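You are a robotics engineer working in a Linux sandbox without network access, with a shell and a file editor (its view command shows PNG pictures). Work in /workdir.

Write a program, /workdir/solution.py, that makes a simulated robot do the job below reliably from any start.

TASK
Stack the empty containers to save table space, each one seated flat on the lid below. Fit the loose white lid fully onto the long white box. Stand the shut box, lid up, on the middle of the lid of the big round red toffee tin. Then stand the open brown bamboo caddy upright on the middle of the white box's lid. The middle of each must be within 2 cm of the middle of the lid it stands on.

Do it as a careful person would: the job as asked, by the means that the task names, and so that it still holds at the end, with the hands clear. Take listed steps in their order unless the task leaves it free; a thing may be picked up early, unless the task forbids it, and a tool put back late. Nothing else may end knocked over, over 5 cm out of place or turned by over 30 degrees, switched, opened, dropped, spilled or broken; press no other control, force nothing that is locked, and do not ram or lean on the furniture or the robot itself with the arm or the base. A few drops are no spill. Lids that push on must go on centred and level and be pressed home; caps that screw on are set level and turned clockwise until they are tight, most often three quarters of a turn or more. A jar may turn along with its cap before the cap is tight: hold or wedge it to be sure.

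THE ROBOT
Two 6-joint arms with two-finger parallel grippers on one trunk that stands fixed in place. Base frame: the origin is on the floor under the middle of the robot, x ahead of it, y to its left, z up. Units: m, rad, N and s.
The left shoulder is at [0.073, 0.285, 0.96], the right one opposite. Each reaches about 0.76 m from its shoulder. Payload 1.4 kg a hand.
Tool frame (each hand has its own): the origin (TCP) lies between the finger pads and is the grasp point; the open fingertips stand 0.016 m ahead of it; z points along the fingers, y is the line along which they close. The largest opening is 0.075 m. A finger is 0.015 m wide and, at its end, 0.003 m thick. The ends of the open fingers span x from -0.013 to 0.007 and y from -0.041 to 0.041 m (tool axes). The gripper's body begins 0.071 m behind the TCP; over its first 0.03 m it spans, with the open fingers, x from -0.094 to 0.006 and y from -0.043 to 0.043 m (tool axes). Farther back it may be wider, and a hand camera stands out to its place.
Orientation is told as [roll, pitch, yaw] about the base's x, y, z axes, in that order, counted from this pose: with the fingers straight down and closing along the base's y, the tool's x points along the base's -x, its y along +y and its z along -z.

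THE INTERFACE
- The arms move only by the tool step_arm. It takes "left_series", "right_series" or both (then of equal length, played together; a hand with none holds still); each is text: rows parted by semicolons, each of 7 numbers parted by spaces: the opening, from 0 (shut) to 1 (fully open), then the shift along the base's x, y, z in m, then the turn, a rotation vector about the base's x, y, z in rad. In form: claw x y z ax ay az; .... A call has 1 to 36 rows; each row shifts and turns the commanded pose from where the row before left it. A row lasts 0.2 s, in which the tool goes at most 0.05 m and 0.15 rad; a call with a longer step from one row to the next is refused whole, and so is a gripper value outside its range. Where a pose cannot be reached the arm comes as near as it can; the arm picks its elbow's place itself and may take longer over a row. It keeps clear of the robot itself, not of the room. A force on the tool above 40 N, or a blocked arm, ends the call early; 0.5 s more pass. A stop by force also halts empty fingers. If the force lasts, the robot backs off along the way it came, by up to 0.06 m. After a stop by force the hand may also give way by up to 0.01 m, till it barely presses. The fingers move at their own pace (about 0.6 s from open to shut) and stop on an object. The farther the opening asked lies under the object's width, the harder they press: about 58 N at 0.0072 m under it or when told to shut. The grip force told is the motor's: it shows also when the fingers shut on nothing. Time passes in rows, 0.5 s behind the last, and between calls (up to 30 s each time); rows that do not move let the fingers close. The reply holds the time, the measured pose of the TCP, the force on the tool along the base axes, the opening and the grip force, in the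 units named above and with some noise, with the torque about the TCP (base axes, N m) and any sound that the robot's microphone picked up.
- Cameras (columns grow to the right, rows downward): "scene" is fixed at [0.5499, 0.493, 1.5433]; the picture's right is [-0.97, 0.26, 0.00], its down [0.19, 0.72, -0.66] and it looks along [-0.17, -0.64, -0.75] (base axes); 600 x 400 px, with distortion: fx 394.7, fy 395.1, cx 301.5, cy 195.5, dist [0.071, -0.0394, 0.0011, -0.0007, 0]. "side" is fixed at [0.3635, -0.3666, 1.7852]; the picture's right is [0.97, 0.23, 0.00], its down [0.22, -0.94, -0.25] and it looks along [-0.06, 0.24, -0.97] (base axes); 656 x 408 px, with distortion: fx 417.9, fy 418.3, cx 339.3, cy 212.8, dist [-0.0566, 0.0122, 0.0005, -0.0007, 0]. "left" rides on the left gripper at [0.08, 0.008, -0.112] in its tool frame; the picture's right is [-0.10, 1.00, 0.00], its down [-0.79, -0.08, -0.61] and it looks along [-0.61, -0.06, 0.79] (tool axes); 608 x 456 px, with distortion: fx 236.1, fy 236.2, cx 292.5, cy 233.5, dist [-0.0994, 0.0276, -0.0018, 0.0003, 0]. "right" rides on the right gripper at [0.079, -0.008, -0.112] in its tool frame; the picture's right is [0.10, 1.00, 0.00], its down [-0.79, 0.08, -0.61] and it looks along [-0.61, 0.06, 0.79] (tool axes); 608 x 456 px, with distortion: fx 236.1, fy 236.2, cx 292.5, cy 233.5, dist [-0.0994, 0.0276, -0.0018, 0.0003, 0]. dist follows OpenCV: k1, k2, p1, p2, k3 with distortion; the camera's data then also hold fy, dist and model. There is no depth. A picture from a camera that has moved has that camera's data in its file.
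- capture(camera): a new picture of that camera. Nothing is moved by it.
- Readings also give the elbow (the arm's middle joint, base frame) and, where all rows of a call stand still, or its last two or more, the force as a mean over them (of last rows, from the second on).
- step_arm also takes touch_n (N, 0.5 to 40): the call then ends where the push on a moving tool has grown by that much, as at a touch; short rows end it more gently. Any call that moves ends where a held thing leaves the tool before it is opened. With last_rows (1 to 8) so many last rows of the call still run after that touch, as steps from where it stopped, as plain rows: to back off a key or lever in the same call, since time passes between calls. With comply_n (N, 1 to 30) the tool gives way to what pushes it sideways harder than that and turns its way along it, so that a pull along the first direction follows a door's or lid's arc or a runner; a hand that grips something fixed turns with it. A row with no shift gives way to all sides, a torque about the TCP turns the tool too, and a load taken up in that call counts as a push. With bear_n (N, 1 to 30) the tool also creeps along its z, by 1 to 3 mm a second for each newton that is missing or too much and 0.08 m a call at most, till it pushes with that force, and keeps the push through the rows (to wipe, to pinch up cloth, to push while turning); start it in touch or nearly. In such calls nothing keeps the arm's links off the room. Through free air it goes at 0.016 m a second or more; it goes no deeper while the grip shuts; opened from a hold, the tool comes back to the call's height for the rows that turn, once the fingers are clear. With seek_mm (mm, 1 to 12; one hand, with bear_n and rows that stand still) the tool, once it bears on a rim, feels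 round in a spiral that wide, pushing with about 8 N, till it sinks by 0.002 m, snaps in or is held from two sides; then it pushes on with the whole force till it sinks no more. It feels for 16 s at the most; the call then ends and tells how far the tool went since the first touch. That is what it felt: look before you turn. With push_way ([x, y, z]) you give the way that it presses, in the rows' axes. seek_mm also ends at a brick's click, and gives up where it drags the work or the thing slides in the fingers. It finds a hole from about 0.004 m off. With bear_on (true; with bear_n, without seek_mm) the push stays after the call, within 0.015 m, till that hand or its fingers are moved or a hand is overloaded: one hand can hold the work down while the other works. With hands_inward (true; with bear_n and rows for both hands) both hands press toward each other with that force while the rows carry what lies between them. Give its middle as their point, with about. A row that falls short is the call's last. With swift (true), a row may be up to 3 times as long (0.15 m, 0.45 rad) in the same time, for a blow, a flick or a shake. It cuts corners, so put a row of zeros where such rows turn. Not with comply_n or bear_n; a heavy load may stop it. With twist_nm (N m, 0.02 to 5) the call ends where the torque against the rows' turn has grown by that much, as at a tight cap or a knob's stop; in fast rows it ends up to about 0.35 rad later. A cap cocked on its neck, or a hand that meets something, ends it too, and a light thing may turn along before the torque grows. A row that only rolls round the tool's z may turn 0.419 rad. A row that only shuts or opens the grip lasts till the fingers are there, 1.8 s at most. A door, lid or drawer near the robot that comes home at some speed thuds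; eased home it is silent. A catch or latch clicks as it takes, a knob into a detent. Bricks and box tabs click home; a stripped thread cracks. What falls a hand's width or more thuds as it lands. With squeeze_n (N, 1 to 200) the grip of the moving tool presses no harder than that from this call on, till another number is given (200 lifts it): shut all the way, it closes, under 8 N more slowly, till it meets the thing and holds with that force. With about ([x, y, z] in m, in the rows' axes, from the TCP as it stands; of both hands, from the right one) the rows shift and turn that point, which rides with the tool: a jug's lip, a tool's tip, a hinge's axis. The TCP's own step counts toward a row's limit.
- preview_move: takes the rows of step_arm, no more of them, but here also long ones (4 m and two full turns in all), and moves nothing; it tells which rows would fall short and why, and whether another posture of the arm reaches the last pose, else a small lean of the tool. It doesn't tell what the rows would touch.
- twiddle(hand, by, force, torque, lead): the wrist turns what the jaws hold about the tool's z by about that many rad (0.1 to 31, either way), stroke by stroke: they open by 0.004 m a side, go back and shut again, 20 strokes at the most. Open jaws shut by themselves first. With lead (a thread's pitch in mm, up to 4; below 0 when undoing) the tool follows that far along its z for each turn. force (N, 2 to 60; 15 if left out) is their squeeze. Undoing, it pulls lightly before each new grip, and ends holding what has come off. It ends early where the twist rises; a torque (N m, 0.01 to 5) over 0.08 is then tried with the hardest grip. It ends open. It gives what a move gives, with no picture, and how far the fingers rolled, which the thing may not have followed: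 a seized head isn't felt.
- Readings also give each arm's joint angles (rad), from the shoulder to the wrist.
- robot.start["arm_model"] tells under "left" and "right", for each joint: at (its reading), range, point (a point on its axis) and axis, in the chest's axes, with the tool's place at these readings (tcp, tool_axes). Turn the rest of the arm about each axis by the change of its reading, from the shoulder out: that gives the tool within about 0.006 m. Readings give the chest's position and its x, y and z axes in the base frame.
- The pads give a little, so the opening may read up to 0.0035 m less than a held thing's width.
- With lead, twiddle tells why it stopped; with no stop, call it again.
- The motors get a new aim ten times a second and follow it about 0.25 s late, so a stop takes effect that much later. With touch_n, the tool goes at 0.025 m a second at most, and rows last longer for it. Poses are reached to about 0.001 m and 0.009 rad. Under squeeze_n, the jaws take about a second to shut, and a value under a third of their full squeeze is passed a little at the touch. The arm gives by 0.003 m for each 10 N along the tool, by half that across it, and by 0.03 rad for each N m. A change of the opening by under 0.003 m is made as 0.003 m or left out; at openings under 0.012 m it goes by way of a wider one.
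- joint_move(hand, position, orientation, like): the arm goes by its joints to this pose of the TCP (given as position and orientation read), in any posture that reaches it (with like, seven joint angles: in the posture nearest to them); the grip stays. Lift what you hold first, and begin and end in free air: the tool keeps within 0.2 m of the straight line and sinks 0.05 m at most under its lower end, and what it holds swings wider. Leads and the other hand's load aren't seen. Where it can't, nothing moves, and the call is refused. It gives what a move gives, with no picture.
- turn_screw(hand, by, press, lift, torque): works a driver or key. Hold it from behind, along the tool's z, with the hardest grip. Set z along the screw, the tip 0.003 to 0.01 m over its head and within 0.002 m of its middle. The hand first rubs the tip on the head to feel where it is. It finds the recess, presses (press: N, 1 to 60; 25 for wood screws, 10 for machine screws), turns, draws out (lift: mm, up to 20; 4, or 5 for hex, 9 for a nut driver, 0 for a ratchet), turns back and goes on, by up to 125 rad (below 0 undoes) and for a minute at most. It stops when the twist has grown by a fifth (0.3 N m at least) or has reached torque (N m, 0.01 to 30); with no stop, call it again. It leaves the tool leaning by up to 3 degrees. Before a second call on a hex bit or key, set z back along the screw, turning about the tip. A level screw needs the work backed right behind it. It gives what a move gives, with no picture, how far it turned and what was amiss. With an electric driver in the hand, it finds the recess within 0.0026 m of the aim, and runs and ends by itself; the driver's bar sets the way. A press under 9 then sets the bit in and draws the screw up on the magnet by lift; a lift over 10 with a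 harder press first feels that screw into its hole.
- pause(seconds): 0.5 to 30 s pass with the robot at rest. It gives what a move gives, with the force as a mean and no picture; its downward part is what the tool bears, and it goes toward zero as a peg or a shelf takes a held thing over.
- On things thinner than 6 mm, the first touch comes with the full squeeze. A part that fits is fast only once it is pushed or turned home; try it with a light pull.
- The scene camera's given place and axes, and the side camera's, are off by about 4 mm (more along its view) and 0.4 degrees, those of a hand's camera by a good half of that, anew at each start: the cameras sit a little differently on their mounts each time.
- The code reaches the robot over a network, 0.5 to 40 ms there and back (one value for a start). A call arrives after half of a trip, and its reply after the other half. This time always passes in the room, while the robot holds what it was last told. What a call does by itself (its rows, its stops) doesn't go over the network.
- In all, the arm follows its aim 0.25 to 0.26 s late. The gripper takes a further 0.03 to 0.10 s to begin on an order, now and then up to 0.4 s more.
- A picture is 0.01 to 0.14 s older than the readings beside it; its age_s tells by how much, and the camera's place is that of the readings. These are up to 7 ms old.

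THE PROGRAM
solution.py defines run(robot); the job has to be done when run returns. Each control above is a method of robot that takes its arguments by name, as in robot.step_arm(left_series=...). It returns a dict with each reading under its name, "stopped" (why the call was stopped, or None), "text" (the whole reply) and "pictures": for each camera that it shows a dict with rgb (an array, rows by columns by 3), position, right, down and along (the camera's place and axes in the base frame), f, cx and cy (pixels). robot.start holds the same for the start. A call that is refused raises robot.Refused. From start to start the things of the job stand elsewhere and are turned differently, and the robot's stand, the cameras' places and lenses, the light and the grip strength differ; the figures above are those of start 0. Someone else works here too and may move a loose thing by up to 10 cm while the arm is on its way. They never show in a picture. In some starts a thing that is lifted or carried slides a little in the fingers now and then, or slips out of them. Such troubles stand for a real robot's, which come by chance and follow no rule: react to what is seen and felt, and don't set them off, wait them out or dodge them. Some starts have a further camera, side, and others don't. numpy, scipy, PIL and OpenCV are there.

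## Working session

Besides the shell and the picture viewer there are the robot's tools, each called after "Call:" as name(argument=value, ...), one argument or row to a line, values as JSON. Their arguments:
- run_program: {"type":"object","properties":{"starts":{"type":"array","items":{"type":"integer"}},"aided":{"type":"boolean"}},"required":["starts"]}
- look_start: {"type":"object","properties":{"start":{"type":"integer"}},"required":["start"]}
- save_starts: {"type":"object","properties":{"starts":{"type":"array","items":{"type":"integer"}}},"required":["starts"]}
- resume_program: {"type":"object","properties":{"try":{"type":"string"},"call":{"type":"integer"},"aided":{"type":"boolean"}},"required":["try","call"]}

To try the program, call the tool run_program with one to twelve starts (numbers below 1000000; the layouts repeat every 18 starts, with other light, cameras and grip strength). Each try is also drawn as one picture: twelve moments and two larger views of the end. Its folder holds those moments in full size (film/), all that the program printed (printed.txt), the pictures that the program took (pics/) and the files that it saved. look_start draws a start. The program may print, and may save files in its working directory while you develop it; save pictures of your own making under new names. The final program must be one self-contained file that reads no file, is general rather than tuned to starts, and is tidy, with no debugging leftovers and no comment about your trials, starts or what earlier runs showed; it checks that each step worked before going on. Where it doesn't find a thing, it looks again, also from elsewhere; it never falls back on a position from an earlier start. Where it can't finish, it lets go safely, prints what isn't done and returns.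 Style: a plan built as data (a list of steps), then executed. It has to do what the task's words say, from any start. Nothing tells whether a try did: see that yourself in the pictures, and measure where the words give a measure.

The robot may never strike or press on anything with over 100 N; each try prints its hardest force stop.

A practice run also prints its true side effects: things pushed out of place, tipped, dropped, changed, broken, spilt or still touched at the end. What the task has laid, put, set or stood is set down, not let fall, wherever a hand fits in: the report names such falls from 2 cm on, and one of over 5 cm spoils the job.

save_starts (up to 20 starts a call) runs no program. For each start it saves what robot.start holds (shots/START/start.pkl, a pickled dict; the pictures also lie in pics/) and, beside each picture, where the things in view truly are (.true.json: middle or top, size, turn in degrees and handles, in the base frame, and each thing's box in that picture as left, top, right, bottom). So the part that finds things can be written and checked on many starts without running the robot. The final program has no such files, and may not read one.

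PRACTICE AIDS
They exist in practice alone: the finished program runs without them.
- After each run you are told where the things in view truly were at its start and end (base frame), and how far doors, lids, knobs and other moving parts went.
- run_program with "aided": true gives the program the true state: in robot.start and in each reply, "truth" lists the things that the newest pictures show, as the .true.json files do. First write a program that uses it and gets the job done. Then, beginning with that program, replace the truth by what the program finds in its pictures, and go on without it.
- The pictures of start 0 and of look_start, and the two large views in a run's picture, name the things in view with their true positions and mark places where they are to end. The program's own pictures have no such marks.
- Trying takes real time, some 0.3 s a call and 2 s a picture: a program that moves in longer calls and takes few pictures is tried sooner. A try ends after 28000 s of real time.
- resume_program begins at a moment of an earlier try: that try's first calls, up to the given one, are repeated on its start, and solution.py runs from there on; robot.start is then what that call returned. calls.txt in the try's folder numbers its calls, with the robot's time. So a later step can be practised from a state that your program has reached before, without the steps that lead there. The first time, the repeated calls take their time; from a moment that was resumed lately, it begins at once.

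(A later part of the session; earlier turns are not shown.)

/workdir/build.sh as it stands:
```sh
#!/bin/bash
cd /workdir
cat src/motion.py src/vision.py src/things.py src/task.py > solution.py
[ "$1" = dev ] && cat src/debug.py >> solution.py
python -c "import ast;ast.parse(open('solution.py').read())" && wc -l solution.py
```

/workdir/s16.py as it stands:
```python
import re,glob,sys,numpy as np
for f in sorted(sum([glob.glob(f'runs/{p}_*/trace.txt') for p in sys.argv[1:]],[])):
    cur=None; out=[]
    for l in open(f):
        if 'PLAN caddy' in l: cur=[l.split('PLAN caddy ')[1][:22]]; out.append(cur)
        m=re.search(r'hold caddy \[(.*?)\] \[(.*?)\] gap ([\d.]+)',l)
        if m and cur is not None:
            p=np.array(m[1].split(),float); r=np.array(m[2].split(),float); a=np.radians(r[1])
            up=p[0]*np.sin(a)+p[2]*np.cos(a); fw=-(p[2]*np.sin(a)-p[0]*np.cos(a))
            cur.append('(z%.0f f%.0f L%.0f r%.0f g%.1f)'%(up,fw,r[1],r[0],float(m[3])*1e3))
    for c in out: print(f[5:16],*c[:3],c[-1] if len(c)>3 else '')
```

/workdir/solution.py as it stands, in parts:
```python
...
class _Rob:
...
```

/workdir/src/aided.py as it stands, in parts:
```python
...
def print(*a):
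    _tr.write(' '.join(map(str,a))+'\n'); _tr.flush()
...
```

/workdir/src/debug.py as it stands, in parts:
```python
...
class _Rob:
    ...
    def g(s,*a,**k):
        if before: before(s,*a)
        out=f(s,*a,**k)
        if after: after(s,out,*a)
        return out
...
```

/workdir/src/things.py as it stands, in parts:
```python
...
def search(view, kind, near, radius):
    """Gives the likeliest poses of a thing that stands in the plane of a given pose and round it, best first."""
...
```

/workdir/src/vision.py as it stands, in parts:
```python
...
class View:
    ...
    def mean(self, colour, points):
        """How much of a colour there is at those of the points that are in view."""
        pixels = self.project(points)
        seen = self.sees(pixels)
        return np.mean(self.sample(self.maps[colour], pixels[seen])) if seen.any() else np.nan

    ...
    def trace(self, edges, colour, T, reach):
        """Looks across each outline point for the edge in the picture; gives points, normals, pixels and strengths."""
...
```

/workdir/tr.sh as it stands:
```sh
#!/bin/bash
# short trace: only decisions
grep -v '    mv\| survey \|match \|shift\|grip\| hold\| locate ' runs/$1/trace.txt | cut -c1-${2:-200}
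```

```bash
cd /workdir && cat > s24.py <<'E'
import glob,re,sys,numpy as np
rows=[]
for d in sorted(glob.glob('runs/0*_start*')):
    if d[5:8] not in sys.argv[1:]: continue
    try: L=[l for l in open(d+'/trace.txt') if 'INSPECT' in l and 'TRUE [' in l]
    except: continue
    def pr(l): return [np.array(s.split(),float) for s in re.findall(r'\[([^\]]*)\]',l.split('TRUE')[1])]
    L=[(l,pr(l)) for l in L]
    a=[p for l,p in L if 'caddy' not in l.split('TRUE')[0] and 'shut' in l]; b=[p for l,p in L if 'caddy' in l.split('TRUE')[0]]
    if a and b and len(b[-1])==2:
        a,b=a[-1],b[-1]
        print(d[5:],'box before',a[0][:2],'after',b[0][:2],'%.0f'%np.hypot(*b[0][:2]),'drag %.0f'%np.hypot(*(b[0]-a[0])[:2]),'caddy-box %.0f'%np.hypot(*(b[1]-b[0])[:2]))
E
python s24.py 025 027 028 038
```

```text
025_start13 box before [4. 2.] after [4. 2.] 4 drag 0 caddy-box 4
025_start20 box before [-2.  1.] after [-1.  1.] 1 drag 1 caddy-box 8
025_start26 box before [2. 5.] after [2. 5.] 5 drag 0 caddy-box 3
025_start28 box before [1. 1.] after [4. 2.] 4 drag 3 caddy-box 2
025_start30 box before [5. 3.] after [6. 2.] 6 drag 1 caddy-box 12
025_start31 box before [2. 0.] after [4. 1.] 4 drag 2 caddy-box 2
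025_start32 box before [-1.  3.] after [-1.  3.] 3 drag 0 caddy-box 1
025_start33 box before [1. 5.] after [2. 5.] 5 drag 1 caddy-box 1
025_start34 box before [2. 4.] after [2. 4.] 4 drag 0 caddy-box 2
025_start35 box before [1. 4.] after [4. 0.] 4 drag 5 caddy-box 2
027_start20 box before [-3.  5.] after [-3.  5.] 6 drag 0 caddy-box 1
027_start35 box before [2. 3.] after [2. 3.] 4 drag 0 caddy-box 6
027_start36 box before [-1.  0.] after [ 1. -3.] 3 drag 4 caddy-box 1
027_start37 box before [2. 0.] after [ 8. -2.] 8 drag 6 caddy-box 11
027_start38 box before [-1.  3.] after [-1.  3.] 3 drag 0 caddy-box 4
027_start39 box before [2. 1.] after [ 5. -2.] 5 drag 4 caddy-box 4
027_start40 box before [3. 1.] after [5. 2.] 5 drag 2 caddy-box 6
027_start41 box before [2. 3.] after [3. 1.] 3 drag 2 caddy-box 3
027_start42 box before [0. 3.] after [4. 1.] 4 drag 4 caddy-box 5
028_start43 box before [1. 3.] after [2. 3.] 4 drag 1 caddy-box 12
028_start44 box before [1. 1.] after [4. 3.] 5 drag 4 caddy-box 2
028_start45 box before [0. 3.] after [3. 0.] 3 drag 4 caddy-box 1
028_start46 box before [-1. -2.] after [ 0. -1.] 1 drag 1 caddy-box 5
028_start47 box before [-1.  1.] after [0. 1.] 1 drag 1 caddy-box 2
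028_start48 box before [3. 1.] after [ 4. -1.] 4 drag 2 caddy-box 8
028_start49 box before [5. 1.] after [5. 1.] 5 drag 0 caddy-box 1
028_start50 box before [-1.  2.] after [-1.  2.] 2 drag 0 caddy-box 10
028_start51 box before [1. 2.] after [2. 2.] 3 drag 1 caddy-box 4
028_start52 box before [1. 4.] after [1. 6.] 6 drag 2 caddy-box 160
028_start53 box before [-1.  0.] after [ 2. -2.] 3 drag 4 caddy-box 1
028_start54 box before [1. 1.] after [ 4. -2.] 4 drag 4 caddy-box 2
038_start55 box before [1. 4.] after [1. 3.] 3 drag 1 caddy-box 2
038_start56 box before [1. 3.] after [5. 8.] 9 drag 6 caddy-box 1
038_start57 box before [-1.  3.] after [ 5. -2.] 5 drag 8 caddy-box 2
038_start58 box before [0. 2.] after [2. 3.] 4 drag 2 caddy-box 5
038_start59 box before [-1.  0.] after [0. 0.] 0 drag 1 caddy-box 4
038_start60 box before [3. 2.] after [3. 2.] 4 drag 0 caddy-box 1
038_start61 box before [4. 3.] after [11.  5.] 12 drag 7 caddy-box 1
038_start62 box before [4. 0.] after [5. 1.] 5 drag 1 caddy-box 2
038_start63 box before [1. 1.] after [2. 1.] 2 drag 1 caddy-box 3
038_start64 box before [ 1. -2.] after [3. 1.] 3 drag 4 caddy-box 3
038_start65 box before [1. 3.] after [1. 3.] 3 drag 0 caddy-box 1
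038_start66 box before [0. 0.] after [ 5. -5.] 7 drag 7 caddy-box 4
```

```bash
cd /workdir && ./build.sh dev && cat >> solution.py <<'E'

_ri=_Rob.__init__
def _rinit(s,r):
    _ri(s,r); s.start=dict(r.start); s.start['pictures']={k:v for k,v in r.start['pictures'].items() if k!='side'}
_Rob.__init__=_rinit
E
```

```text
1090 solution.py
```

Call:
run_program(
  starts=[67,68,69,70,71,72,73,74,75,76,77,78],
  aided=true,
)

```text
start 67: the program ran to its end; ended at 210 s after 159 calls; force stops 0; side effects: none; picture: runs/039_start67/film.png
truly, at the start (base frame, m): long white box middle [0.51, -0.233, 0.776], turned -90.0 degrees; toffee tin lid middle [0.55, -0.05, 0.82], turned -90.0 degrees; bamboo caddy middle [0.334, 0.088, 0.818], turned -99.0 degrees; long white box lid middle [0.37, -0.23, 0.759], turned -90.0 degrees; toffee tin middle [0.55, -0.05, 0.788], turned -90.0 degrees; postal scale tare button middle [0.594, -0.485, 0.769], slid to -0.0 (shut 0.0, open 0.002)
truly, at the end (base frame, m): long white box middle [0.556, -0.048, 0.855], turned -155.0 degrees; toffee tin lid middle [0.55, -0.05, 0.82], turned -90.0 degrees; bamboo caddy middle [0.553, -0.046, 0.951], turned -119.0 degrees; long white box lid middle [0.556, -0.048, 0.874], turned -155.0 degrees; postal scale tare button middle [0.594, -0.485, 0.769], slid to -0.0 (shut 0.0, open 0.002); toffee tin middle [0.55, -0.05, 0.788], turned -90.0 degrees
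truly, parts that move: postal scale tare button slides from 0 (shut) to 2 (open) mm: -0 at the start, -0 to -0 on the way, -0 at the end; small chain bell turns from 0 (shut) to 360 (open) degrees: -0.2 at the start, -0.2 to -0.2 on the way, -0.2 at the end; tiny chain bell turns from 0 (shut) to 360 (open) degrees: 0 at the start, 0 to 0 on the way, 0 at the end; medium chain bell turns from 0 (shut) to 360 (open) degrees: -1.3 at the start, -1.3 to -1.3 on the way, -1.3 at the end; large chain bell turns from 0 (shut) to 360 (open) degrees: 0.3 at the start, 0.3 to 0.3 on the way, 0.3 at the end; mini cow bell clip jaw turns from 0 (shut) to 32 (open) degrees: -0 at the start, -0 to -0 on the way, -0 at the end; mini cow bell clip jaw turns from 0 (shut) to 32 (open) degrees: -0 at the start, -0 to -0 on the way, -0 at the end; small chain bell clapper turns from -26 (shut) to 26 (open) degrees: 0 at the start, 0 to 0 on the way, 0 at the end
done

start 68: the program ran to its end; ended at 249 s after 180 calls; force stops 0; side effects: none; picture: runs/039_start68/film.png
truly, at the start (base frame, m): long white box middle [0.537, -0.357, 0.776], turned -90.0 degrees; toffee tin lid middle [0.6, 0.0, 0.82], turned -90.0 degrees; bamboo caddy middle [0.556, 0.181, 0.818], turned -141.0 degrees; long white box lid middle [0.42, -0.18, 0.759], turned -90.0 degrees; toffee tin middle [0.6, 0.0, 0.788], turned -90.0 degrees
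truly, at the end (base frame, m): long white box middle [0.605, -0.005, 0.855], turned 26.0 degrees; toffee tin lid middle [0.6, 0.0, 0.82], turned -90.0 degrees; bamboo caddy middle [0.604, -0.01, 0.951], turned -154.0 degrees; long white box lid middle [0.605, -0.005, 0.874], turned 27.0 degrees; postal scale tare button middle [0.644, -0.435, 0.769], slid to -0.0 (shut 0.0, open 0.002)
truly, parts that move: postal scale tare button slides from 0 (shut) to 2 (open) mm: -0 at the start, -0 to -0 on the way, -0 at the end; small chain bell clapper turns from -26 (shut) to 26 (open) degrees: 0 at the start, 0 to 0 on the way, 0 at the end; small chain bell turns from 0 (shut) to 360 (open) degrees: -0.2 at the start, -0.2 to -0.2 on the way, -0.2 at the end; medium chain bell clapper turns from -25 (shut) to 25 (open) degrees: 0 at the start, 0 to 0 on the way, 0 at the end; tiny chain bell turns from 0 (shut) to 360 (open) degrees: 0 at the start, 0 to 0 on the way, 0 at the end; tiny string bell turns from 0 (shut) to 360 (open) degrees: 0.1 at the start, 0.1 to 0.1 on the way, 0.1 at the end; medium chain bell turns from 0 (shut) to 360 (open) degrees: -1.3 at the start, -1.3 to -1.3 on the way, -1.3 at the end; large chain bell turns from 0 (shut) to 360 (open) degrees: 0.3 at the start, 0.3 to 0.3 on the way, 0.3 at the end
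done

start 69: the program ran to its end; ended at 250 s after 187 calls; force stops 0; side effects: none; picture: runs/039_start69/film.png
truly, at the start (base frame, m): long white box middle [0.519, -0.214, 0.776], turned -90.0 degrees; toffee tin lid middle [0.55, 0.0, 0.82], turned -90.0 degrees; bamboo caddy middle [0.424, 0.198, 0.818], turned 122.0 degrees; long white box lid middle [0.37, -0.18, 0.759], turned -90.0 degrees; toffee tin middle [0.55, 0.0, 0.788], turned -90.0 degrees; postal scale tare button middle [0.594, -0.435, 0.769], slid to -0.0 (shut 0.0, open 0.002); postal scale middle [0.68, -0.38, 0.759], turned -90.0 degrees
truly, at the end (base frame, m): long white box middle [0.555, 0.001, 0.855], turned -150.0 degrees; toffee tin lid middle [0.55, 0.0, 0.82], turned -90.0 degrees; bamboo caddy middle [0.553, 0.005, 0.952], turned 107.0 degrees; long white box lid middle [0.555, 0.001, 0.875], turned -150.0 degrees; postal scale tare button middle [0.594, -0.435, 0.769], slid to -0.0 (shut 0.0, open 0.002)
truly, parts that move: postal scale tare button slides from 0 (shut) to 2 (open) mm: -0 at the start, -0 to -0 on the way, -0 at the end; small chain bell clapper turns from -26 (shut) to 26 (open) degrees: 0 at the start, 0 to 0 on the way, 0 at the end; small chain bell turns from 0 (shut) to 360 (open) degrees: -0.2 at the start, -0.2 to -0.2 on the way, -0.2 at the end; tiny chain bell turns from 0 (shut) to 360 (open) degrees: 0 at the start, 0 to 0 on the way, 0 at the end; medium chain bell clapper turns from -25 (shut) to 25 (open) degrees: 0 at the start, 0 to 0 on the way, 0 at the end; medium chain bell turns from 0 (shut) to 360 (open) degrees: -1.3 at the start, -1.3 to -1.3 on the way, -1.3 at the end; large chain bell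 turns from 0 (shut) to 360 (open) degrees: 0.3 at the start, 0.3 to 0.3 on the way, 0.3 at the end; mini cow bell clip jaw turns from 0 (shut) to 32 (open) degrees: -0 at the start, -0 to -0 on the way, -0 at the end
stand the caddy on the box: stopped in row 6 (right hand): the held thing left the tool; the commanded pose is now the measured one
done

start 70: the program ran to its end; ended at 206 s after 159 calls; force stops 0; side effects: none; picture: runs/039_start70/film.png
truly, at the start (base frame, m): long white box middle [0.49, -0.283, 0.776], turned -90.0 degrees; toffee tin lid middle [0.55, 0.05, 0.82], turned -90.0 degrees; bamboo caddy middle [0.488, 0.331, 0.818], turned 13.0 degrees; long white box lid middle [0.37, -0.13, 0.759], turned -90.0 degrees; toffee tin middle [0.55, 0.05, 0.788], turned -90.0 degrees; postal scale tare button middle [0.594, -0.385, 0.769], slid to -0.0 (shut 0.0, open 0.002); pen middle [0.615, -0.475, 0.755], turned -30.0 degrees
truly, at the end (base frame, m): long white box middle [0.558, 0.05, 0.855], turned -144.0 degrees; toffee tin lid middle [0.55, 0.05, 0.82], turned -90.0 degrees; bamboo caddy middle [0.556, 0.052, 0.951], turned -10.0 degrees; long white box lid middle [0.558, 0.05, 0.874], turned -144.0 degrees; postal scale tare button middle [0.594, -0.385, 0.769], slid to -0.0 (shut 0.0, open 0.002); toffee tin middle [0.55, 0.05, 0.788], turned -90.0 degrees; pen middle [0.615, -0.475, 0.755], turned -30.0 degrees
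truly, parts that move: postal scale tare button slides from 0 (shut) to 2 (open) mm: -0 at the start, -0 to -0 on the way, -0 at the end; small chain bell clapper turns from -26 (shut) to 26 (open) degrees: 0 at the start, 0 to 0 on the way, 0 at the end; small chain bell turns from 0 (shut) to 360 (open) degrees: -0.2 at the start, -0.2 to -0.2 on the way, -0.2 at the end; tiny chain bell turns from 0 (shut) to 360 (open) degrees: 0 at the start, 0 to 0 on the way, 0 at the end; medium chain bell clapper turns from -25 (shut) to 25 (open) degrees: 0 at the start, 0 to 0 on the way, 0 at the end; medium chain bell turns from 0 (shut) to 360 (open) degrees: -1.3 at the start, -1.3 to -1.3 on the way, -1.3 at the end; tiny string bell turns from 0 (shut) to 360 (open) degrees: 0.1 at the start, 0.1 to 0.1 on the way, 0.1 at the end; mini cow bell clip jaw turns from 0 (shut) to 32 (open) degrees: -0 at the start, -0 to -0 on the way, -0 at the end
done

start 71: the program ran to its end; ended at 243 s after 184 calls; force stops 0; side effects: none; picture: runs/039_start71/film.png
truly, at the start (base frame, m): long white box middle [0.526, -0.383, 0.776], turned -90.0 degrees; toffee tin lid middle [0.55, -0.05, 0.82], turned -90.0 degrees; bamboo caddy middle [0.544, 0.176, 0.818], turned 156.0 degrees; long white box lid middle [0.37, -0.23, 0.759], turned -90.0 degrees; toffee tin middle [0.55, -0.05, 0.788], turned -90.0 degrees; postal scale tare button middle [0.594, -0.485, 0.769], slid to -0.0 (shut 0.0, open 0.002)
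truly, at the end (base frame, m): long white box middle [0.551, -0.048, 0.855], turned 30.0 degrees; toffee tin lid middle [0.55, -0.05, 0.82], turned -90.0 degrees; bamboo caddy middle [0.554, -0.055, 0.951], turned 133.0 degrees; long white box lid middle [0.551, -0.048, 0.874], turned 30.0 degrees; postal scale tare button middle [0.594, -0.485, 0.769], slid to -0.0 (shut 0.0, open 0.002); toffee tin middle [0.55, -0.05, 0.788], turned -90.0 degrees
truly, parts that move: postal scale tare button slides from 0 (shut) to 2 (open) mm: -0 at the start, -0 to -0 on the way, -0 at the end; small chain bell clapper turns from -26 (shut) to 26 (open) degrees: 0 at the start, 0 to 0 on the way, 0 at the end; small chain bell turns from 0 (shut) to 360 (open) degrees: -0.2 at the start, -0.2 to -0.2 on the way, -0.2 at the end; medium chain bell clapper turns from -25 (shut) to 25 (open) degrees: 0 at the start, 0 to 0 on the way, 0 at the end; medium chain bell turns from 0 (shut) to 360 (open) degrees: -1.3 at the start, -1.3 to -1.3 on the way, -1.3 at the end; tiny chain bell turns from 0 (shut) to 360 (open) degrees: 0 at the start, 0 to 0 on the way, 0 at the end; tiny string bell turns from 0 (shut) to 360 (open) degrees: 0.1 at the start, 0.1 to 0.1 on the way, 0.1 at the end; mini cow bell clip jaw turns from 0 (shut) to 32 (open) degrees: -0 at the start, -0 to -0 on the way, -0 at the end
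done

start 72: the program ran to its end; ended at 205 s after 156 calls; force stops 0; side effects: none; picture: runs/039_start72/film.png
truly, at the start (base frame, m): long white box middle [0.456, -0.383, 0.776], turned -90.0 degrees; toffee tin lid middle [0.5, -0.05, 0.82], turned -90.0 degrees; bamboo caddy middle [0.456, 0.225, 0.818], turned 141.0 degrees; long white box lid middle [0.32, -0.23, 0.759], turned -90.0 degrees; toffee tin middle [0.5, -0.05, 0.788], turned -90.0 degrees; postal scale tare button middle [0.544, -0.485, 0.769], slid to -0.0 (shut 0.0, open 0.002); pen middle [0.565, -0.575, 0.755], turned -30.0 degrees
truly, at the end (base frame, m): long white box middle [0.508, -0.056, 0.855], turned 31.0 degrees; toffee tin lid middle [0.5, -0.05, 0.82], turned -90.0 degrees; bamboo caddy middle [0.505, -0.053, 0.951], turned 129.0 degrees; long white box lid middle [0.508, -0.056, 0.874], turned 31.0 degrees; postal scale tare button middle [0.544, -0.485, 0.769], slid to -0.0 (shut 0.0, open 0.002); toffee tin middle [0.5, -0.05, 0.788], turned -90.0 degrees; brass turtle middle [0.633, 0.361, 0.757], turned -50.0 degrees; postal scale middle [0.63, -0.43, 0.759], turned -90.0 degrees
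truly, parts that move: postal scale tare button slides from 0 (shut) to 2 (open) mm: -0 at the start, -0 to -0 on the way, -0 at the end; small chain bell clapper turns from -26 (shut) to 26 (open) degrees: 0 at the start, 0 to 0 on the way, 0 at the end; small chain bell turns from 0 (shut) to 360 (open) degrees: -0.2 at the start, -0.2 to -0.2 on the way, -0.2 at the end; tiny chain bell turns from 0 (shut) to 360 (open) degrees: 0 at the start, 0 to 0 on the way, 0 at the end; medium chain bell clapper turns from -25 (shut) to 25 (open) degrees: 0 at the start, 0 to 0 on the way, 0 at the end; medium chain bell turns from 0 (shut) to 360 (open) degrees: -1.3 at the start, -1.3 to -1.3 on the way, -1.3 at the end; large chain bell turns from 0 (shut) to 360 (open) degrees: 0.3 at the start, 0.3 to 0.3 on the way, 0.3 at the end; tiny string bell turns from 0 (shut) to 360 (open) degrees: 0.1 at the start, 0.1 to 0.1 on the way, 0.1 at the end
done

start 73: the program ran to its end; ended at 205 s after 162 calls; force stops 0; side effects: none; picture: runs/039_start73/film.png
truly, at the start (base frame, m): long white box middle [0.503, -0.249, 0.776], turned -90.0 degrees; toffee tin lid middle [0.55, 0.0, 0.82], turned -90.0 degrees; bamboo caddy middle [0.512, 0.248, 0.818], turned 90.0 degrees; long white box lid middle [0.37, -0.18, 0.759], turned -90.0 degrees; toffee tin middle [0.55, 0.0, 0.788], turned -90.0 degrees; postal scale tare button middle [0.594, -0.435, 0.769], slid to -0.0 (shut 0.0, open 0.002)
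truly, at the end (base frame, m): long white box middle [0.56, -0.004, 0.855], turned -150.0 degrees; toffee tin lid middle [0.55, 0.0, 0.82], turned -90.0 degrees; bamboo caddy middle [0.559, -0.001, 0.951], turned 80.0 degrees; long white box lid middle [0.56, -0.004, 0.874], turned -150.0 degrees; postal scale tare button middle [0.594, -0.435, 0.769], slid to -0.0 (shut 0.0, open 0.002)
truly, parts that move: postal scale tare button slides from 0 (shut) to 2 (open) mm: -0 at the start, -0 to -0 on the way, -0 at the end; small chain bell clapper turns from -26 (shut) to 26 (open) degrees: 0 at the start, 0 to 0 on the way, 0 at the end; small chain bell turns from 0 (shut) to 360 (open) degrees: -0.2 at the start, -0.2 to -0.2 on the way, -0.2 at the end; tiny chain bell turns from 0 (shut) to 360 (open) degrees: 0 at the start, 0 to 0 on the way, 0 at the end; medium chain bell clapper turns from -25 (shut) to 25 (open) degrees: 0 at the start, 0 to 0 on the way, 0 at the end; medium chain bell turns from 0 (shut) to 360 (open) degrees: -1.3 at the start, -1.3 to -1.3 on the way, -1.3 at the end; large chain bell turns from 0 (shut) to 360 (open) degrees: 0.3 at the start, 0.3 to 0.3 on the way, 0.3 at the end; tiny string bell turns from 0 (shut) to 360 (open) degrees: 0.1 at the start, 0.1 to 0.1 on the way, 0.1 at the end
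done

start 74: the program ran to its end; ended at 309 s after 235 calls; force stops 0; side effects: none; picture: runs/039_start74/film.png
truly, at the start (base frame, m): long white box middle [0.447, -0.397, 0.776], turned -90.0 degrees; toffee tin lid middle [0.55, -0.05, 0.82], turned -90.0 degrees; bamboo caddy middle [0.406, 0.175, 0.818], turned 65.0 degrees; long white box lid middle [0.37, -0.23, 0.759], turned -90.0 degrees; toffee tin middle [0.55, -0.05, 0.788], turned -90.0 degrees; postal scale tare button middle [0.594, -0.485, 0.769], slid to -0.0 (shut 0.0, open 0.002); pen middle [0.615, -0.575, 0.755], turned -30.0 degrees; postal scale middle [0.68, -0.43, 0.759], turned -90.0 degrees
truly, at the end (base frame, m): long white box middle [0.552, -0.047, 0.855], turned 30.0 degrees; toffee tin lid middle [0.55, -0.05, 0.82], turned -90.0 degrees; bamboo caddy middle [0.551, -0.051, 0.951], turned 50.0 degrees; long white box lid middle [0.552, -0.047, 0.874], turned 30.0 degrees; postal scale tare button middle [0.594, -0.485, 0.769], slid to -0.0 (shut 0.0, open 0.002); toffee tin middle [0.55, -0.05, 0.788], turned -90.0 degrees
truly, parts that move: postal scale tare button slides from 0 (shut) to 2 (open) mm: -0 at the start, -0 to -0 on the way, -0 at the end; tiny chain bell turns from 0 (shut) to 360 (open) degrees: 0 at the start, 0 to 0 on the way, 0 at the end; small chain bell turns from 0 (shut) to 360 (open) degrees: -0.2 at the start, -0.2 to -0.2 on the way, -0.2 at the end; tiny string bell turns from 0 (shut) to 360 (open) degrees: 0.1 at the start, 0.1 to 0.1 on the way, 0.1 at the end; mini cow bell clip jaw turns from 0 (shut) to 32 (open) degrees: -0 at the start, -0 to -0 on the way, -0 at the end; medium chain bell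 turns from 0 (shut) to 360 (open) degrees: -1.3 at the start, -1.3 to -1.3 on the way, -1.3 at the end; mini cow bell clip turns from -55 (shut) to 55 (open) degrees: -0.6 at the start, -0.6 to -0.6 on the way, -0.6 at the end; mini cow bell clip jaw turns from 0 (shut) to 32 (open) degrees: -0 at the start, -0 to -0 on the way, -0 at the end
fit the lid onto the box: the right hand is held up
done

start 75: the program ran to its end; ended at 202 s after 152 calls; force stops 0; side effects: none; picture: runs/039_start75/film.png
truly, at the start (base frame, m): long white box middle [0.481, -0.217, 0.776], turned -90.0 degrees; toffee tin lid middle [0.55, 0.05, 0.82], turned -90.0 degrees; bamboo caddy middle [0.423, 0.258, 0.818], turned 166.0 degrees; long white box lid middle [0.37, -0.13, 0.759], turned -90.0 degrees; toffee tin middle [0.55, 0.05, 0.788], turned -90.0 degrees; postal scale tare button middle [0.594, -0.385, 0.769], slid to -0.0 (shut 0.0, open 0.002); postal scale middle [0.68, -0.33, 0.759], turned -90.0 degrees; pen middle [0.615, -0.475, 0.755], turned -30.0 degrees
truly, at the end (base frame, m): long white box middle [0.554, 0.049, 0.855], turned -143.0 degrees; toffee tin lid middle [0.55, 0.05, 0.82], turned -90.0 degrees; bamboo caddy middle [0.552, 0.049, 0.951], turned 180.0 degrees; long white box lid middle [0.554, 0.049, 0.874], turned -143.0 degrees; postal scale tare button middle [0.594, -0.385, 0.769], slid to -0.0 (shut 0.0, open 0.002); toffee tin middle [0.55, 0.05, 0.788], turned -90.0 degrees; pen middle [0.615, -0.475, 0.755], turned -30.0 degrees
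truly, parts that move: postal scale tare button slides from 0 (shut) to 2 (open) mm: -0 at the start, -0 to -0 on the way, -0 at the end; tiny chain bell turns from 0 (shut) to 360 (open) degrees: 0 at the start, 0 to 0 on the way, 0 at the end; small chain bell turns from 0 (shut) to 360 (open) degrees: -0.2 at the start, -0.2 to -0.2 on the way, -0.2 at the end; small chain bell clapper turns from -26 (shut) to 26 (open) degrees: 0 at the start, 0 to 0 on the way, 0 at the end; medium chain bell clapper turns from -25 (shut) to 25 (open) degrees: 0 at the start, 0 to 0 on the way, 0 at the end; medium chain bell turns from 0 (shut) to 360 (open) degrees: -1.3 at the start, -1.3 to -1.3 on the way, -1.3 at the end; tiny string bell turns from 0 (shut) to 360 (open) degrees: 0.1 at the start, 0.1 to 0.1 on the way, 0.1 at the end; mini cow bell clip jaw turns from 0 (shut) to 32 (open) degrees: -0 at the start, -0 to -0 on the way, -0 at the end
done

start 76: the program ran to its end; ended at 246 s after 176 calls; force stops 0; side effects: none; picture: runs/039_start76/film.png
truly, at the start (base frame, m): long white box middle [0.57, -0.34, 0.776], turned -90.0 degrees; toffee tin lid middle [0.6, -0.05, 0.82], turned -90.0 degrees; bamboo caddy middle [0.396, 0.131, 0.818], turned -172.0 degrees; long white box lid middle [0.42, -0.23, 0.759], turned -90.0 degrees; toffee tin middle [0.6, -0.05, 0.788], turned -90.0 degrees
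truly, at the end (base frame, m): long white box middle [0.606, -0.042, 0.855], turned 28.0 degrees; toffee tin lid middle [0.6, -0.05, 0.82], turned -90.0 degrees; bamboo caddy middle [0.608, -0.045, 0.951], turned 163.0 degrees; long white box lid middle [0.606, -0.042, 0.874], turned 28.0 degrees
truly, parts that move: postal scale tare button slides from 0 (shut) to 2 (open) mm: -0 at the start, -0 to -0 on the way, -0 at the end; small chain bell turns from 0 (shut) to 360 (open) degrees: -0.2 at the start, -0.2 to -0.2 on the way, -0.2 at the end; medium chain bell clapper turns from -25 (shut) to 25 (open) degrees: 0 at the start, 0 to 0 on the way, 0 at the end; medium chain bell turns from 0 (shut) to 360 (open) degrees: -1.3 at the start, -1.3 to -1.3 on the way, -1.3 at the end; tiny chain bell turns from 0 (shut) to 360 (open) degrees: 0 at the start, 0 to 0 on the way, 0 at the end; large chain bell turns from 0 (shut) to 360 (open) degrees: 0.3 at the start, 0.3 to 0.3 on the way, 0.3 at the end; small chain bell clapper turns from -26 (shut) to 26 (open) degrees: 0 at the start, 0 to 0 on the way, 0 at the end; tiny string bell turns from 0 (shut) to 360 (open) degrees: 0.1 at the start, 0.1 to 0.1 on the way, 0.1 at the end
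done

start 77: the program ran to its end; ended at 209 s after 159 calls; force stops 0; side effects: none; picture: runs/039_start77/film.png
truly, at the start (base frame, m): long white box middle [0.494, -0.354, 0.776], turned -90.0 degrees; toffee tin lid middle [0.55, 0.0, 0.82], turned -90.0 degrees; bamboo caddy middle [0.531, 0.211, 0.818], turned -15.0 degrees; long white box lid middle [0.37, -0.18, 0.759], turned -90.0 degrees; toffee tin middle [0.55, 0.0, 0.788], turned -90.0 degrees; postal scale tare button middle [0.594, -0.435, 0.769], slid to -0.0 (shut 0.0, open 0.002); pen middle [0.615, -0.525, 0.755], turned -30.0 degrees
truly, at the end (base frame, m): long white box middle [0.553, 0.0, 0.855], turned 35.0 degrees; toffee tin lid middle [0.55, 0.0, 0.82], turned -90.0 degrees; bamboo caddy middle [0.555, -0.002, 0.952], turned -27.0 degrees; long white box lid middle [0.553, -0.001, 0.875], turned 35.0 degrees; postal scale tare button middle [0.594, -0.435, 0.769], slid to -0.0 (shut 0.0, open 0.002)
truly, parts that move: postal scale tare button slides from 0 (shut) to 2 (open) mm: -0 at the start, -0 to -0 on the way, -0 at the end; small chain bell clapper turns from -26 (shut) to 26 (open) degrees: 0 at the start, 0 to 0 on the way, 0 at the end; small chain bell turns from 0 (shut) to 360 (open) degrees: -0.2 at the start, -0.2 to -0.2 on the way, -0.2 at the end; tiny chain bell turns from 0 (shut) to 360 (open) degrees: 0 at the start, 0 to 0 on the way, 0 at the end; medium chain bell clapper turns from -25 (shut) to 25 (open) degrees: 0 at the start, 0 to 0 on the way, 0 at the end; tiny string bell turns from 0 (shut) to 360 (open) degrees: 0.1 at the start, 0.1 to 0.1 on the way, 0.1 at the end; mini cow bell clip jaw turns from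 0 (shut) to 32 (open) degrees: -0 at the start, -0 to -0 on the way, -0 at the end; medium chain bell turns from 0 (shut) to 360 (open) degrees: -1.3 at the start, -1.3 to -1.3 on the way, -1.3 at the end
done

start 78: the program ran to its end; ended at 248 s after 192 calls; force stops 0; side effects: none; picture: runs/039_start78/film.png
truly, at the start (base frame, m): long white box middle [0.42, -0.246, 0.776], turned -90.0 degrees; toffee tin lid middle [0.5, 0.05, 0.82], turned -90.0 degrees; bamboo caddy middle [0.449, 0.288, 0.818], turned -97.0 degrees; long white box lid middle [0.32, -0.13, 0.759], turned -90.0 degrees; toffee tin middle [0.5, 0.05, 0.788], turned -90.0 degrees; postal scale tare button middle [0.544, -0.385, 0.769], slid to -0.0 (shut 0.0, open 0.002); postal scale middle [0.63, -0.33, 0.759], turned -90.0 degrees; pen middle [0.565, -0.475, 0.755], turned -30.0 degrees
truly, at the end (base frame, m): long white box middle [0.501, 0.05, 0.855], turned -143.0 degrees; toffee tin lid middle [0.5, 0.05, 0.82], turned -90.0 degrees; bamboo caddy middle [0.499, 0.053, 0.951], turned -128.0 degrees; long white box lid middle [0.501, 0.05, 0.874], turned -143.0 degrees; postal scale tare button middle [0.544, -0.385, 0.769], slid to -0.0 (shut 0.0, open 0.002); toffee tin middle [0.5, 0.05, 0.788], turned -90.0 degrees; pen middle [0.565, -0.475, 0.755], turned -30.0 degrees; postal scale middle [0.63, -0.33, 0.759], turned -90.0 degrees
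truly, parts that move: postal scale tare button slides from 0 (shut) to 2 (open) mm: -0 at the start, -0 to -0 on the way, -0 at the end; small chain bell clapper turns from -26 (shut) to 26 (open) degrees: 0 at the start, 0 to 0 on the way, 0 at the end; tiny chain bell turns from 0 (shut) to 360 (open) degrees: 0 at the start, 0 to 0 on the way, 0 at the end; small chain bell turns from 0 (shut) to 360 (open) degrees: -0.2 at the start, -0.2 to -0.2 on the way, -0.2 at the end; medium chain bell clapper turns from -25 (shut) to 25 (open) degrees: 0 at the start, 0 to 0 on the way, 0 at the end; medium chain bell turns from 0 (shut) to 360 (open) degrees: -1.3 at the start, -1.3 to -1.3 on the way, -1.3 at the end; tiny string bell turns from 0 (shut) to 360 (open) degrees: 0.1 at the start, 0.1 to 0.1 on the way, 0.1 at the end; mini cow bell clip jaw turns from 0 (shut) to 32 (open) degrees: -0 at the start, -0 to -0 on the way, -0 at the end
stand the caddy on the box: stopped in row 9 (left hand): the held thing left the tool; the commanded pose is now the measured one
done
```

```bash
cd /workdir; python s24.py 039; n=$(grep -n "LETGO" runs/039_start74/trace.txt | head -1 | cut -d: -f1); sed -n "$((n-22)),$((n+12))p" runs/039_start74/trace.txt | cut -c1-170; for s in 69 78; do echo == $s; n=$(grep -n "left the tool" runs/039_start$s/trace.txt | head -1 | cut -d: -f1); sed -n "$((n-6)),$((n+1))p" runs/039_start$s/trace.txt | cut -c1-170; ./tr.sh 039_start$s 170 | grep -A2 SURVEY | tail -3; done
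```

```text
039_start67 box before [3. 1.] after [6. 2.] 6 drag 3 caddy-box 4
039_start68 box before [ 3. -3.] after [ 5. -5.] 7 drag 3 caddy-box 5
039_start69 box before [2. 3.] after [5. 1.] 5 drag 4 caddy-box 4
039_start70 box before [2. 3.] after [8. 0.] 8 drag 7 caddy-box 3
039_start71 box before [1. 2.] after [1. 2.] 2 drag 0 caddy-box 8
039_start72 box before [1. 0.] after [ 8. -6.] 10 drag 9 caddy-box 4
039_start73 box before [ 5. -1.] after [10. -4.] 11 drag 6 caddy-box 3
039_start74 box before [0. 2.] after [2. 3.] 4 drag 2 caddy-box 4
039_start75 box before [1. 2.] after [ 4. -1.] 4 drag 4 caddy-box 2
039_start76 box before [0. 4.] after [6. 8.] 10 drag 7 caddy-box 4
039_start77 box before [1. 0.] after [3. 0.] 3 drag 2 caddy-box 3
039_start78 box before [1. 0.] after [1. 0.] 1 drag 0 caddy-box 4
 44.0     mv r c30 [ 447.6 -388.5  841.7] err [ 3.  -0.8  1.5] f [ 3.4 -1.6 -1.4] 
 44.7     mv r c31 [ 445.8 -387.6  841.1] err [1.2 0.1 0.9] f [ 4.5 -1.5  0.5] 
 46.3     mv r c32 [ 444.  -385.5  824.6] err [ 0.2  1.2 -0.6] f [ 1.3 -0.2  2.1] 
 47.4     mv r c33 [ 443.5 -392.8  822.3] err [ 0.3  0.8 -2.5] f [-2.4  1.2 -0.2] 
 48.2     mv r c34 [ 443.3 -393.6  823.3] err [ 0.1  0.  -1.5] f [-0.6  0.3 -3. ] 
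 49.3     mv r c35 [ 445.8 -397.4  823.5] err [ 2.3 -1.4  1.6] f [-1.1  0.7  0.6] 
 50.0     mv r c36 [ 446.1 -396.4  823.2] err [ 2.6 -0.4  1.3] f [ 2.9 -2.  -0.7] 
 50.8     mv r c37 [ 441.1 -395.6  820.1] err [-2.4  0.4 -1.8] f [ 3.5 -1.8 -1.3] 
 51.5     mv r c38 [ 441.7 -394.3  820. ] err [-1.8  1.7 -1.9] f [-6.6  2.5  0. ] 
 52.6     mv r c39 [ 444.8 -399.6  822.7] err [ 1.  -0.8  3.7] f [ 1.4 -0.6  1.8] 
 53.4     mv r c40 [ 444.7 -399.7  822.6] err [ 0.9 -0.9  3.6] f [-0.4  1.   4.9] 
 54.1     mv r c41 [ 444.8 -401.   822.3] err [ 1.  -2.2  3.3] f [-4.2  1.8  3.1] 
 55.4     mv r c42 [ 445.3 -398.4  819.8] err [1.5 0.4 0.8] f [-0.9  0.   5.4] 
 56.3     mv r c43 [ 445.9 -397.3  818.4] err [0.8 2.7 1.7] f [-3.5  2.7  5.6] 
 57.2     mv r c44 [ 446.1 -396.6  818.3] err [1.  3.4 1.6] f [ 0.1 -0.6  7.2] 
 58.0     mv r c45 [ 446.2 -398.3  818.2] err [1.1 1.7 1.5] f [ 1.7 -2.   5.5] 
 58.9     mv r c46 [ 451.3 -397.9  818. ] err [-0.8  2.6  1.7] f [-4.2  1.3  6.5] 
 59.6     mv r c47 [ 451.5 -398.7  818.1] err [-0.6  1.8  1.8] f [-6.1  1.8  8.2] 
 60.4     mv r c48 [ 454.3 -399.3  817.9] err [2.2 1.2 1.6] f [-5.6  1.5  8.3] 
 61.1     mv r c49 [ 455.8 -402.2  817.8] err [ 3.7 -1.7  1.5] f [-1.1  0.4  5.8] 
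 62.7     mv r c50 [ 458.  -401.2  818.8] err [ 2.4 -0.5  4.1] f [-1.3 -0.2  9.8] 
 63.6     mv r c51 [ 457.9 -401.3  818.5] err [ 2.3 -0.6  3.8] f [-2.4  0.7 11.2] 
 63.6 LETGO : the right hand is held up
 65.0     mv l c52 [ 298.7  302.2 1021.7] err [-1.3  2.2  1.7] f [3.4 1.5 3.5] 
 68.0     mv r c54 [ 446.  -407.   834.9] err [-12.2  -5.7 -26. ] f [-0.1  0.2 -1.9] 
 69.2     mv r c55 [ 457.5 -403.5  862.3] err [-0.7 -2.2  1.4] f [-4.5  2.4 -1.9] 
 74.6     mv r c56 [ 371.1 -229.9  866.7] err [-0.3  1.6  5.7] f [ 3.3 -1.5 -1.3] 
 77.3     mv r c57 [ 370.  -229.6  783. ] err [-1.4  1.9  3.4] f [-0.9 -0.2  1.5] 
 78.3     mv r c58 [ 367.  -229.3  779. ] err [-3.   0.3 -1. ] f [-0.3  0.6  1.2] T
 79.2     mv r c59 [ 369.  -229.2  777.3] err [-1.   0.4  0.3] f [-0.4  0.   1.1] T
 80.2     mv r c60 [ 370.1 -229.5  776.2] err [0.1 0.1 2.2] f [-2.7 -0.4  3.2] T
 81.3     mv r c61 [ 370.2 -228.8  773.3] err [0.2 0.8 2.3] f [-0.8 -0.7  4.3] T
 82.4     mv r c62 [ 370.4 -229.5  770.3] err [0.4 0.1 2.3] f [-2.2 -0.3  4.3] T
 83.6     mv r c63 [ 370.2 -229.   769.7] err [0.2 0.6 4.7] f [ 2.4 -0.8  6.3] T
 83.6   lower True z 769.7
== 69
162.7     mv r c121 [458.6 171.2 883.5] err [ 0.4 -0.3 -0.6] f [2.3 3.3 0.9] 
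165.4   grip right 0 gap 0.0082
167.1     mv r c123 [456.4 168.4 890.5] err [ -2.3  -2.9 -11.6] f [ 0.4  0.  -2.6] 
168.4     mv r c124 [458.6 170.1 901.6] err [-0.1 -1.2 -0.5] f [ 0.9  1.1 -3. ] 
168.4   #30 right match caddy g0.72 [426.8 189.3 773.2] y54.1 t1.9 d [-0.7 -7.5  1.1] TRUE [424. 189. 836.] y128 t1
168.4   hold caddy [107.9  39.6  68.4] [ 0.1 55.6 -1.3] gap 0.0082
170.6 !! [] stopped in row 6 (right hand): the held thing left the tool; the commanded pose is now the measured one
170.6 LETGO : stopped in row 6 (right hand): the held thing left the tool; the commanded pose is now the measured one
190.2 SURVEY None {'tin': '[549.5  -6.4 747.4] y0.0 t0.1', 'caddy': '[506.4 168.3 748.8] y7.5 t0.1', 'shut box': '[550.9  -3.7 826.5] y30.0 t0.3'}
190.2 PLAN caddy left lean 55 y-0.043 [506.4 168.3 748.8] y-22.5 t0.0 -> [550.8  -3.5 915.5] y-31.7 t0.0 margins 0.66 [0.5, 0.69]
227.3   TRI caddy [ 9.6 -9.1 90.4] y-6.9 t0.7 TRUE [ 2.  3. 35.] [  6.  -7. 163.]
== 78
156.8     mv l c127 [523.  352.9 866.3] err [-0.9  0.9 -1.9] f [-2.3 -0.9 -2.2] 
157.5     mv l c128 [524.9 351.7 868. ] err [ 1.  -0.3 -0.2] f [-0.6 -0.4 -1.7] 
160.2   grip left 0 gap 0.0066
162.2     mv l c130 [523.7 352.8 885.5] err [-1.7  1.  -4.2] f [ 7.6  1.8 -1. ] 
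162.2   #34 left match caddy g0.79 [511.9 316.1 750.7] y-23.2 t2.0 d [10.2 -4.2 -9.5] TRUE [510. 313. 825.] y-94 t2
162.2   hold caddy [ 78.7 -42.5 107.9] [-0.2 36.9 -0.6] gap 0.0059
164.9 !! [] stopped in row 9 (left hand): the held thing left the tool; the commanded pose is now the measured one
164.9 LETGO : stopped in row 9 (left hand): the held thing left the tool; the commanded pose is now the measured one
181.9 SURVEY None {'tin': '[502.3  54.5 746.8] y0.0 t0.1', 'caddy': '[543.7 387.1 745.3] y-7.2 t0.2', 'shut box': '[502.9  54.1 826.2] y36.4 t0.1'}
181.9 PLAN caddy left lean 40 y-0.043 [543.7 387.1 745.3] y7.8 t0.0 -> [502.8  54.1 915.2] y-29.0 t0.0 margins 1.36 [0.46, 0.67]
222.8   TRI caddy [  9.9 -12.6  90.8] y-5.9 t5.3 TRUE [ 1.  0. 35.] [  3.  -7. 161.]
```

```bash
cd /workdir && python s16.py 038 | cut -c1-210; python s16.py 039 | cut -c1-210
```

```text
038_start55 left lean 55 y-0.043 [ (z128 f1 L55 r-0 g7.3) (z129 f1 L53 r-0 g6.8) (z129 f-0 L52 r-0 g6.8)
038_start56 right lean 45 y-0.043  
038_start56 right lean 50 y-0.043  (z129 f-1 L51 r1 g7.1) (z131 f2 L49 r-0 g7.1) 
038_start57 left lean 50 y0.043 [4 (z125 f5 L50 r1 g7.8) (z125 f5 L49 r2 g7.8) 
038_start58 right lean 60 y-0.043  (z132 f1 L62 r-1 g6.6) (z132 f2 L61 r-2 g6.6) (z132 f2 L61 r-2 g6.6)
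038_start59 left lean 55 y0.043 [5 (z128 f0 L55 r1 g7.3) (z127 f1 L54 r2 g7.3) (z128 f1 L54 r2 g7.3)
038_start60 left lean 40 y-0.043 [ (z121 f1 L40 r-0 g7.4) (z121 f2 L39 r-1 g7.4) (z121 f1 L40 r-0 g7.4)
038_start61 right lean 50 y-0.043  (z129 f-3 L54 r1 g6.5) 
038_start61 right lean 50 y0.043 [ (z124 f6 L48 r1 g8.3) (z125 f5 L47 r1 g8.1) (z125 f5 L48 r1 g8.1)
038_start62 right lean 55 y-0.043  (z131 f0 L51 r-0 g6.6) (z132 f0 L51 r-1 g6.6) (z132 f0 L50 r-1 g6.6)
038_start63 left lean 45 y0.043 [3 (z122 f0 L45 r1 g6.6) (z122 f2 L44 r2 g6.6) 
038_start64 right lean 50 y-0.043  (z126 f3 L50 r-2 g6.8) (z127 f4 L49 r-2 g6.8) (z127 f4 L49 r-2 g6.8)
038_start65 left lean 50 y0.043 [3 (z127 f-3 L52 r-1 g6.9) (z130 f0 L41 r0 g5.9) (z130 f0 L41 r1 g5.9)
038_start66 left lean 45 y0.043 [4 (z126 f2 L44 r1 g7.5) (z126 f1 L40 r0 g6.7) (z126 f0 L41 r0 g6.7)
039_start67 right lean 50 y-0.043  (z131 f1 L50 r-2 g6.4) (z131 f-0 L50 r-2 g6.4) (z131 f0 L50 r-2 g6.4)
039_start68 left lean 65 y-0.043 [ (z132 f-1 L65 r0 g7.5) (z132 f1 L64 r-1 g7.5) (z132 f1 L64 r-1 g7.5)
039_start69 right lean 55 y-0.043  (z128 f5 L56 r0 g8.2) 
039_start69 left lean 55 y-0.043 [ (z129 f1 L55 r-2 g6.6) (z129 f1 L55 r-3 g6.5) (z129 f1 L55 r-2 g6.5)
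039_start70 left lean 50 y-0.043 [ (z124 f4 L50 r-0 g8.4) (z123 f6 L49 r-1 g8.4) (z123 f5 L49 r-1 g8.4)
039_start71 left lean 60 y0.043 [5 (z131 f-1 L56 r2 g6.8) (z130 f1 L55 r2 g6.8) (z128 f1 L52 r2 g6.8)
039_start72 left lean 50 y0.043 [4 (z131 f1 L48 r0 g6.6) (z131 f1 L48 r1 g6.6) (z131 f2 L48 r2 g6.2)
039_start73 left lean 50 y-0.043 [ (z125 f2 L49 r-2 g7.2) (z125 f3 L48 r-2 g7.2) (z125 f1 L49 r-2 g7.2)
039_start74 right lean 45 y-0.043  (z124 f-0 L46 r1 g7.5) (z126 f1 L41 r-0 g6.7) (z126 f2 L40 r-0 g6.7)
039_start75 left lean 50 y0.043 [4 (z127 f1 L51 r-0 g7.5) (z130 f1 L46 r-0 g6.5) (z130 f1 L47 r-0 g6.5)
039_start76 right lean 60 y-0.043  (z132 f1 L59 r-1 g6.5) (z133 f0 L59 r-1 g6.5) (z132 f1 L59 r-2 g6.5)
039_start77 left lean 55 y-0.043 [ (z129 f0 L55 r-0 g7.0) (z129 f1 L54 r-0 g7.0) (z129 f1 L54 r-0 g7.0)
039_start78 left lean 40 y-0.043 [ 
039_start78 left lean 40 y0.043 [5 (z134 f-2 L37 r-0 g5.9) 
039_start78 left lean 40 y-0.043 [ (z122 f1 L40 r-2 g5.9) (z123 f0 L35 r-3 g5.6) (z123 f-0 L35 r-3 g5.6)
```

```bash
cd /workdir && cat s16.py s20.py | head -50; python s20.py 038 | cut -c1-200; python s20.py 039 | cut -c1-200
```

```text
import re,glob,sys,numpy as np
for f in sorted(sum([glob.glob(f'runs/{p}_*/trace.txt') for p in sys.argv[1:]],[])):
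    cur=None; out=[]
    for l in open(f):
        if 'PLAN caddy' in l: cur=[l.split('PLAN caddy ')[1][:22]]; out.append(cur)
        m=re.search(r'hold caddy \[(.*?)\] \[(.*?)\] gap ([\d.]+)',l)
        if m and cur is not None:
            p=np.array(m[1].split(),float); r=np.array(m[2].split(),float); a=np.radians(r[1])
            up=p[0]*np.sin(a)+p[2]*np.cos(a); fw=-(p[2]*np.sin(a)-p[0]*np.cos(a))
            cur.append('(z%.0f f%.0f L%.0f r%.0f g%.1f)'%(up,fw,r[1],r[0],float(m[3])*1e3))
    for c in out: print(f[5:16],*c[:3],c[-1] if len(c)>3 else '')
import re,glob,sys,numpy as np
for f in sorted(sum([glob.glob(f'runs/{p}_*/trace.txt') for p in sys.argv[1:]],[]),key=lambda f:int(f.split('start')[1].split('/')[0])):
    o={'lid':[],'shut box':[]}
    for l in open(f):
        m=re.search(r'hold (lid|shut box) \[(.*?)\] \[(.*?)\] gap',l)
        if m:
            p=np.array(m[2].split(),float); r=np.array(m[3].split(),float); a=np.radians(r[1])
            o[m[1]].append('%.0f'%(p[0]*np.sin(a)+p[2]*np.cos(a))+('/%.0f'%r[1] if m[1]!='lid' else ''))
    print(f[5:16],'lid',*o['lid'][:8],'| box',*o['shut box'])
038_start55 lid 19 17 17 16 | box 25/35 26/36 26/36
038_start56 lid 17 17 18 18 15 15 15 15 | box 23/29 24/30 24/30
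038_start57 lid 19 17 17 16 | box 29/39 29/40 29/40
038_start58 lid 19 19 19 19 18 | box 27/40 28/41 28/40
038_start59 lid 19 18 18 17 | box 28/34 29/35 29/35
038_start60 lid 19 16 18 16 | box 27/30 27/30 27/30
038_start61 lid 18 17 23 23 22 | box 26/29 26/30 26/30
038_start62 lid 19 25 25 25 24 | box 28/34 29/35 29/35
038_start63 lid 18 18 18 17 17 17 17 | box 27/40 27/40
038_start64 lid 19 18 19 17 | box 29/35 29/35
038_start65 lid 20 18 18 17 | box 27/40 28/40 27/40
038_start66 lid 18 17 18 17 | box 29/25 29/26 29/25
039_start67 lid 20 19 19 17 | box 26/31 26/31 26/31
039_start68 lid 20 19 20 19 | box 28/44 28/45 29/45 28/45
039_start69 lid 20 18 19 17 | box 28/35 29/35 29/35
039_start70 lid 19 19 19 17 | box 27/40 26/40 26/40
039_start71 lid 17 17 17 17 | box 30/29 30/30 30/30
039_start72 lid 19 19 18 18 | box 26/20 26/20
039_start73 lid 19 18 19 19 17 | box 26/34 26/35 26/35
039_start74 lid 19 18 19 20 18 20 19 18 | box 25/24 25/24 25/24
039_start75 lid 19 18 18 17 | box 28/45 25/43 25/44
039_start76 lid 18 18 18 18 17 | box 24/34 25/35 25/36
039_start77 lid 18 17 17 16 | box 25/33 26/35 25/35
039_start78 lid 18 17 17 16 | box 26/35 26/36 26/36
```

```bash
cd /workdir && cat > s25.py <<'E'
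import re,glob,sys,numpy as np
from collections import defaultdict
D=defaultdict(list)
for f in sorted(sum([glob.glob(f'runs/{p}_*/trace.txt') for p in sys.argv[1:]],[])):
    armed=False; last=None
    for l in open(f):
        if re.search(r'grip \w+ 0 gap',l): armed=True
        m=re.search(r'match (lid|shut box|caddy) g([\d.]+) .* d \[(.*?)\]',l)
        if m and armed:
            armed=False; last=[float(m[3].split()[2]),float(m[2]),f[5:16],'']; D[m[1]].append(last)
        if 'left the tool' in l and last: last[3]='OUT'
for k,v in D.items():
    v.sort(); z=np.array([a[0] for a in v]); print(k,len(v),'mean %.1f sd %.1f'%(z.mean(),z.std()),v[:7],'max',v[-1])
E
python s25.py 025 027 028 038 039
```

```text
lid 59 mean -1.8 sd 1.0 [[-7.1, 0.91, '027_start35', ''], [-3.1, 0.76, '039_start69', ''], [-3.0, 0.78, '028_start53', ''], [-2.9, 0.87, '039_start68', ''], [-2.8, 0.79, '039_start72', ''], [-2.7, 0.79, '039_start74', ''], [-2.6, 0.78, '039_start75', '']] max [-0.1, 0.75, '028_start49', '']
shut box 57 mean 0.9 sd 1.5 [[-2.0, 0.72, '028_start49', ''], [-1.9, 0.8, '025_start13', ''], [-1.8, 0.7, '038_start57', ''], [-1.1, 0.66, '027_start34', ''], [-0.8, 0.74, '038_start64', ''], [-0.7, 0.71, '025_start35', ''], [-0.7, 0.73, '025_start30', '']] max [5.3, 0.0, '039_start75', '']
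caddy 62 mean 0.6 sd 2.7 [[-9.5, 0.79, '039_start78', 'OUT'], [-9.4, 0.71, '028_start50', ''], [-4.2, 0.58, '028_start51', ''], [-3.1, 0.48, '038_start61', 'OUT'], [-2.9, 0.74, '039_start72', ''], [-2.1, 0.76, '039_start67', ''], [-1.9, 0.65, '038_start56', '']] max [5.3, 0.65, '027_start35', '']
```

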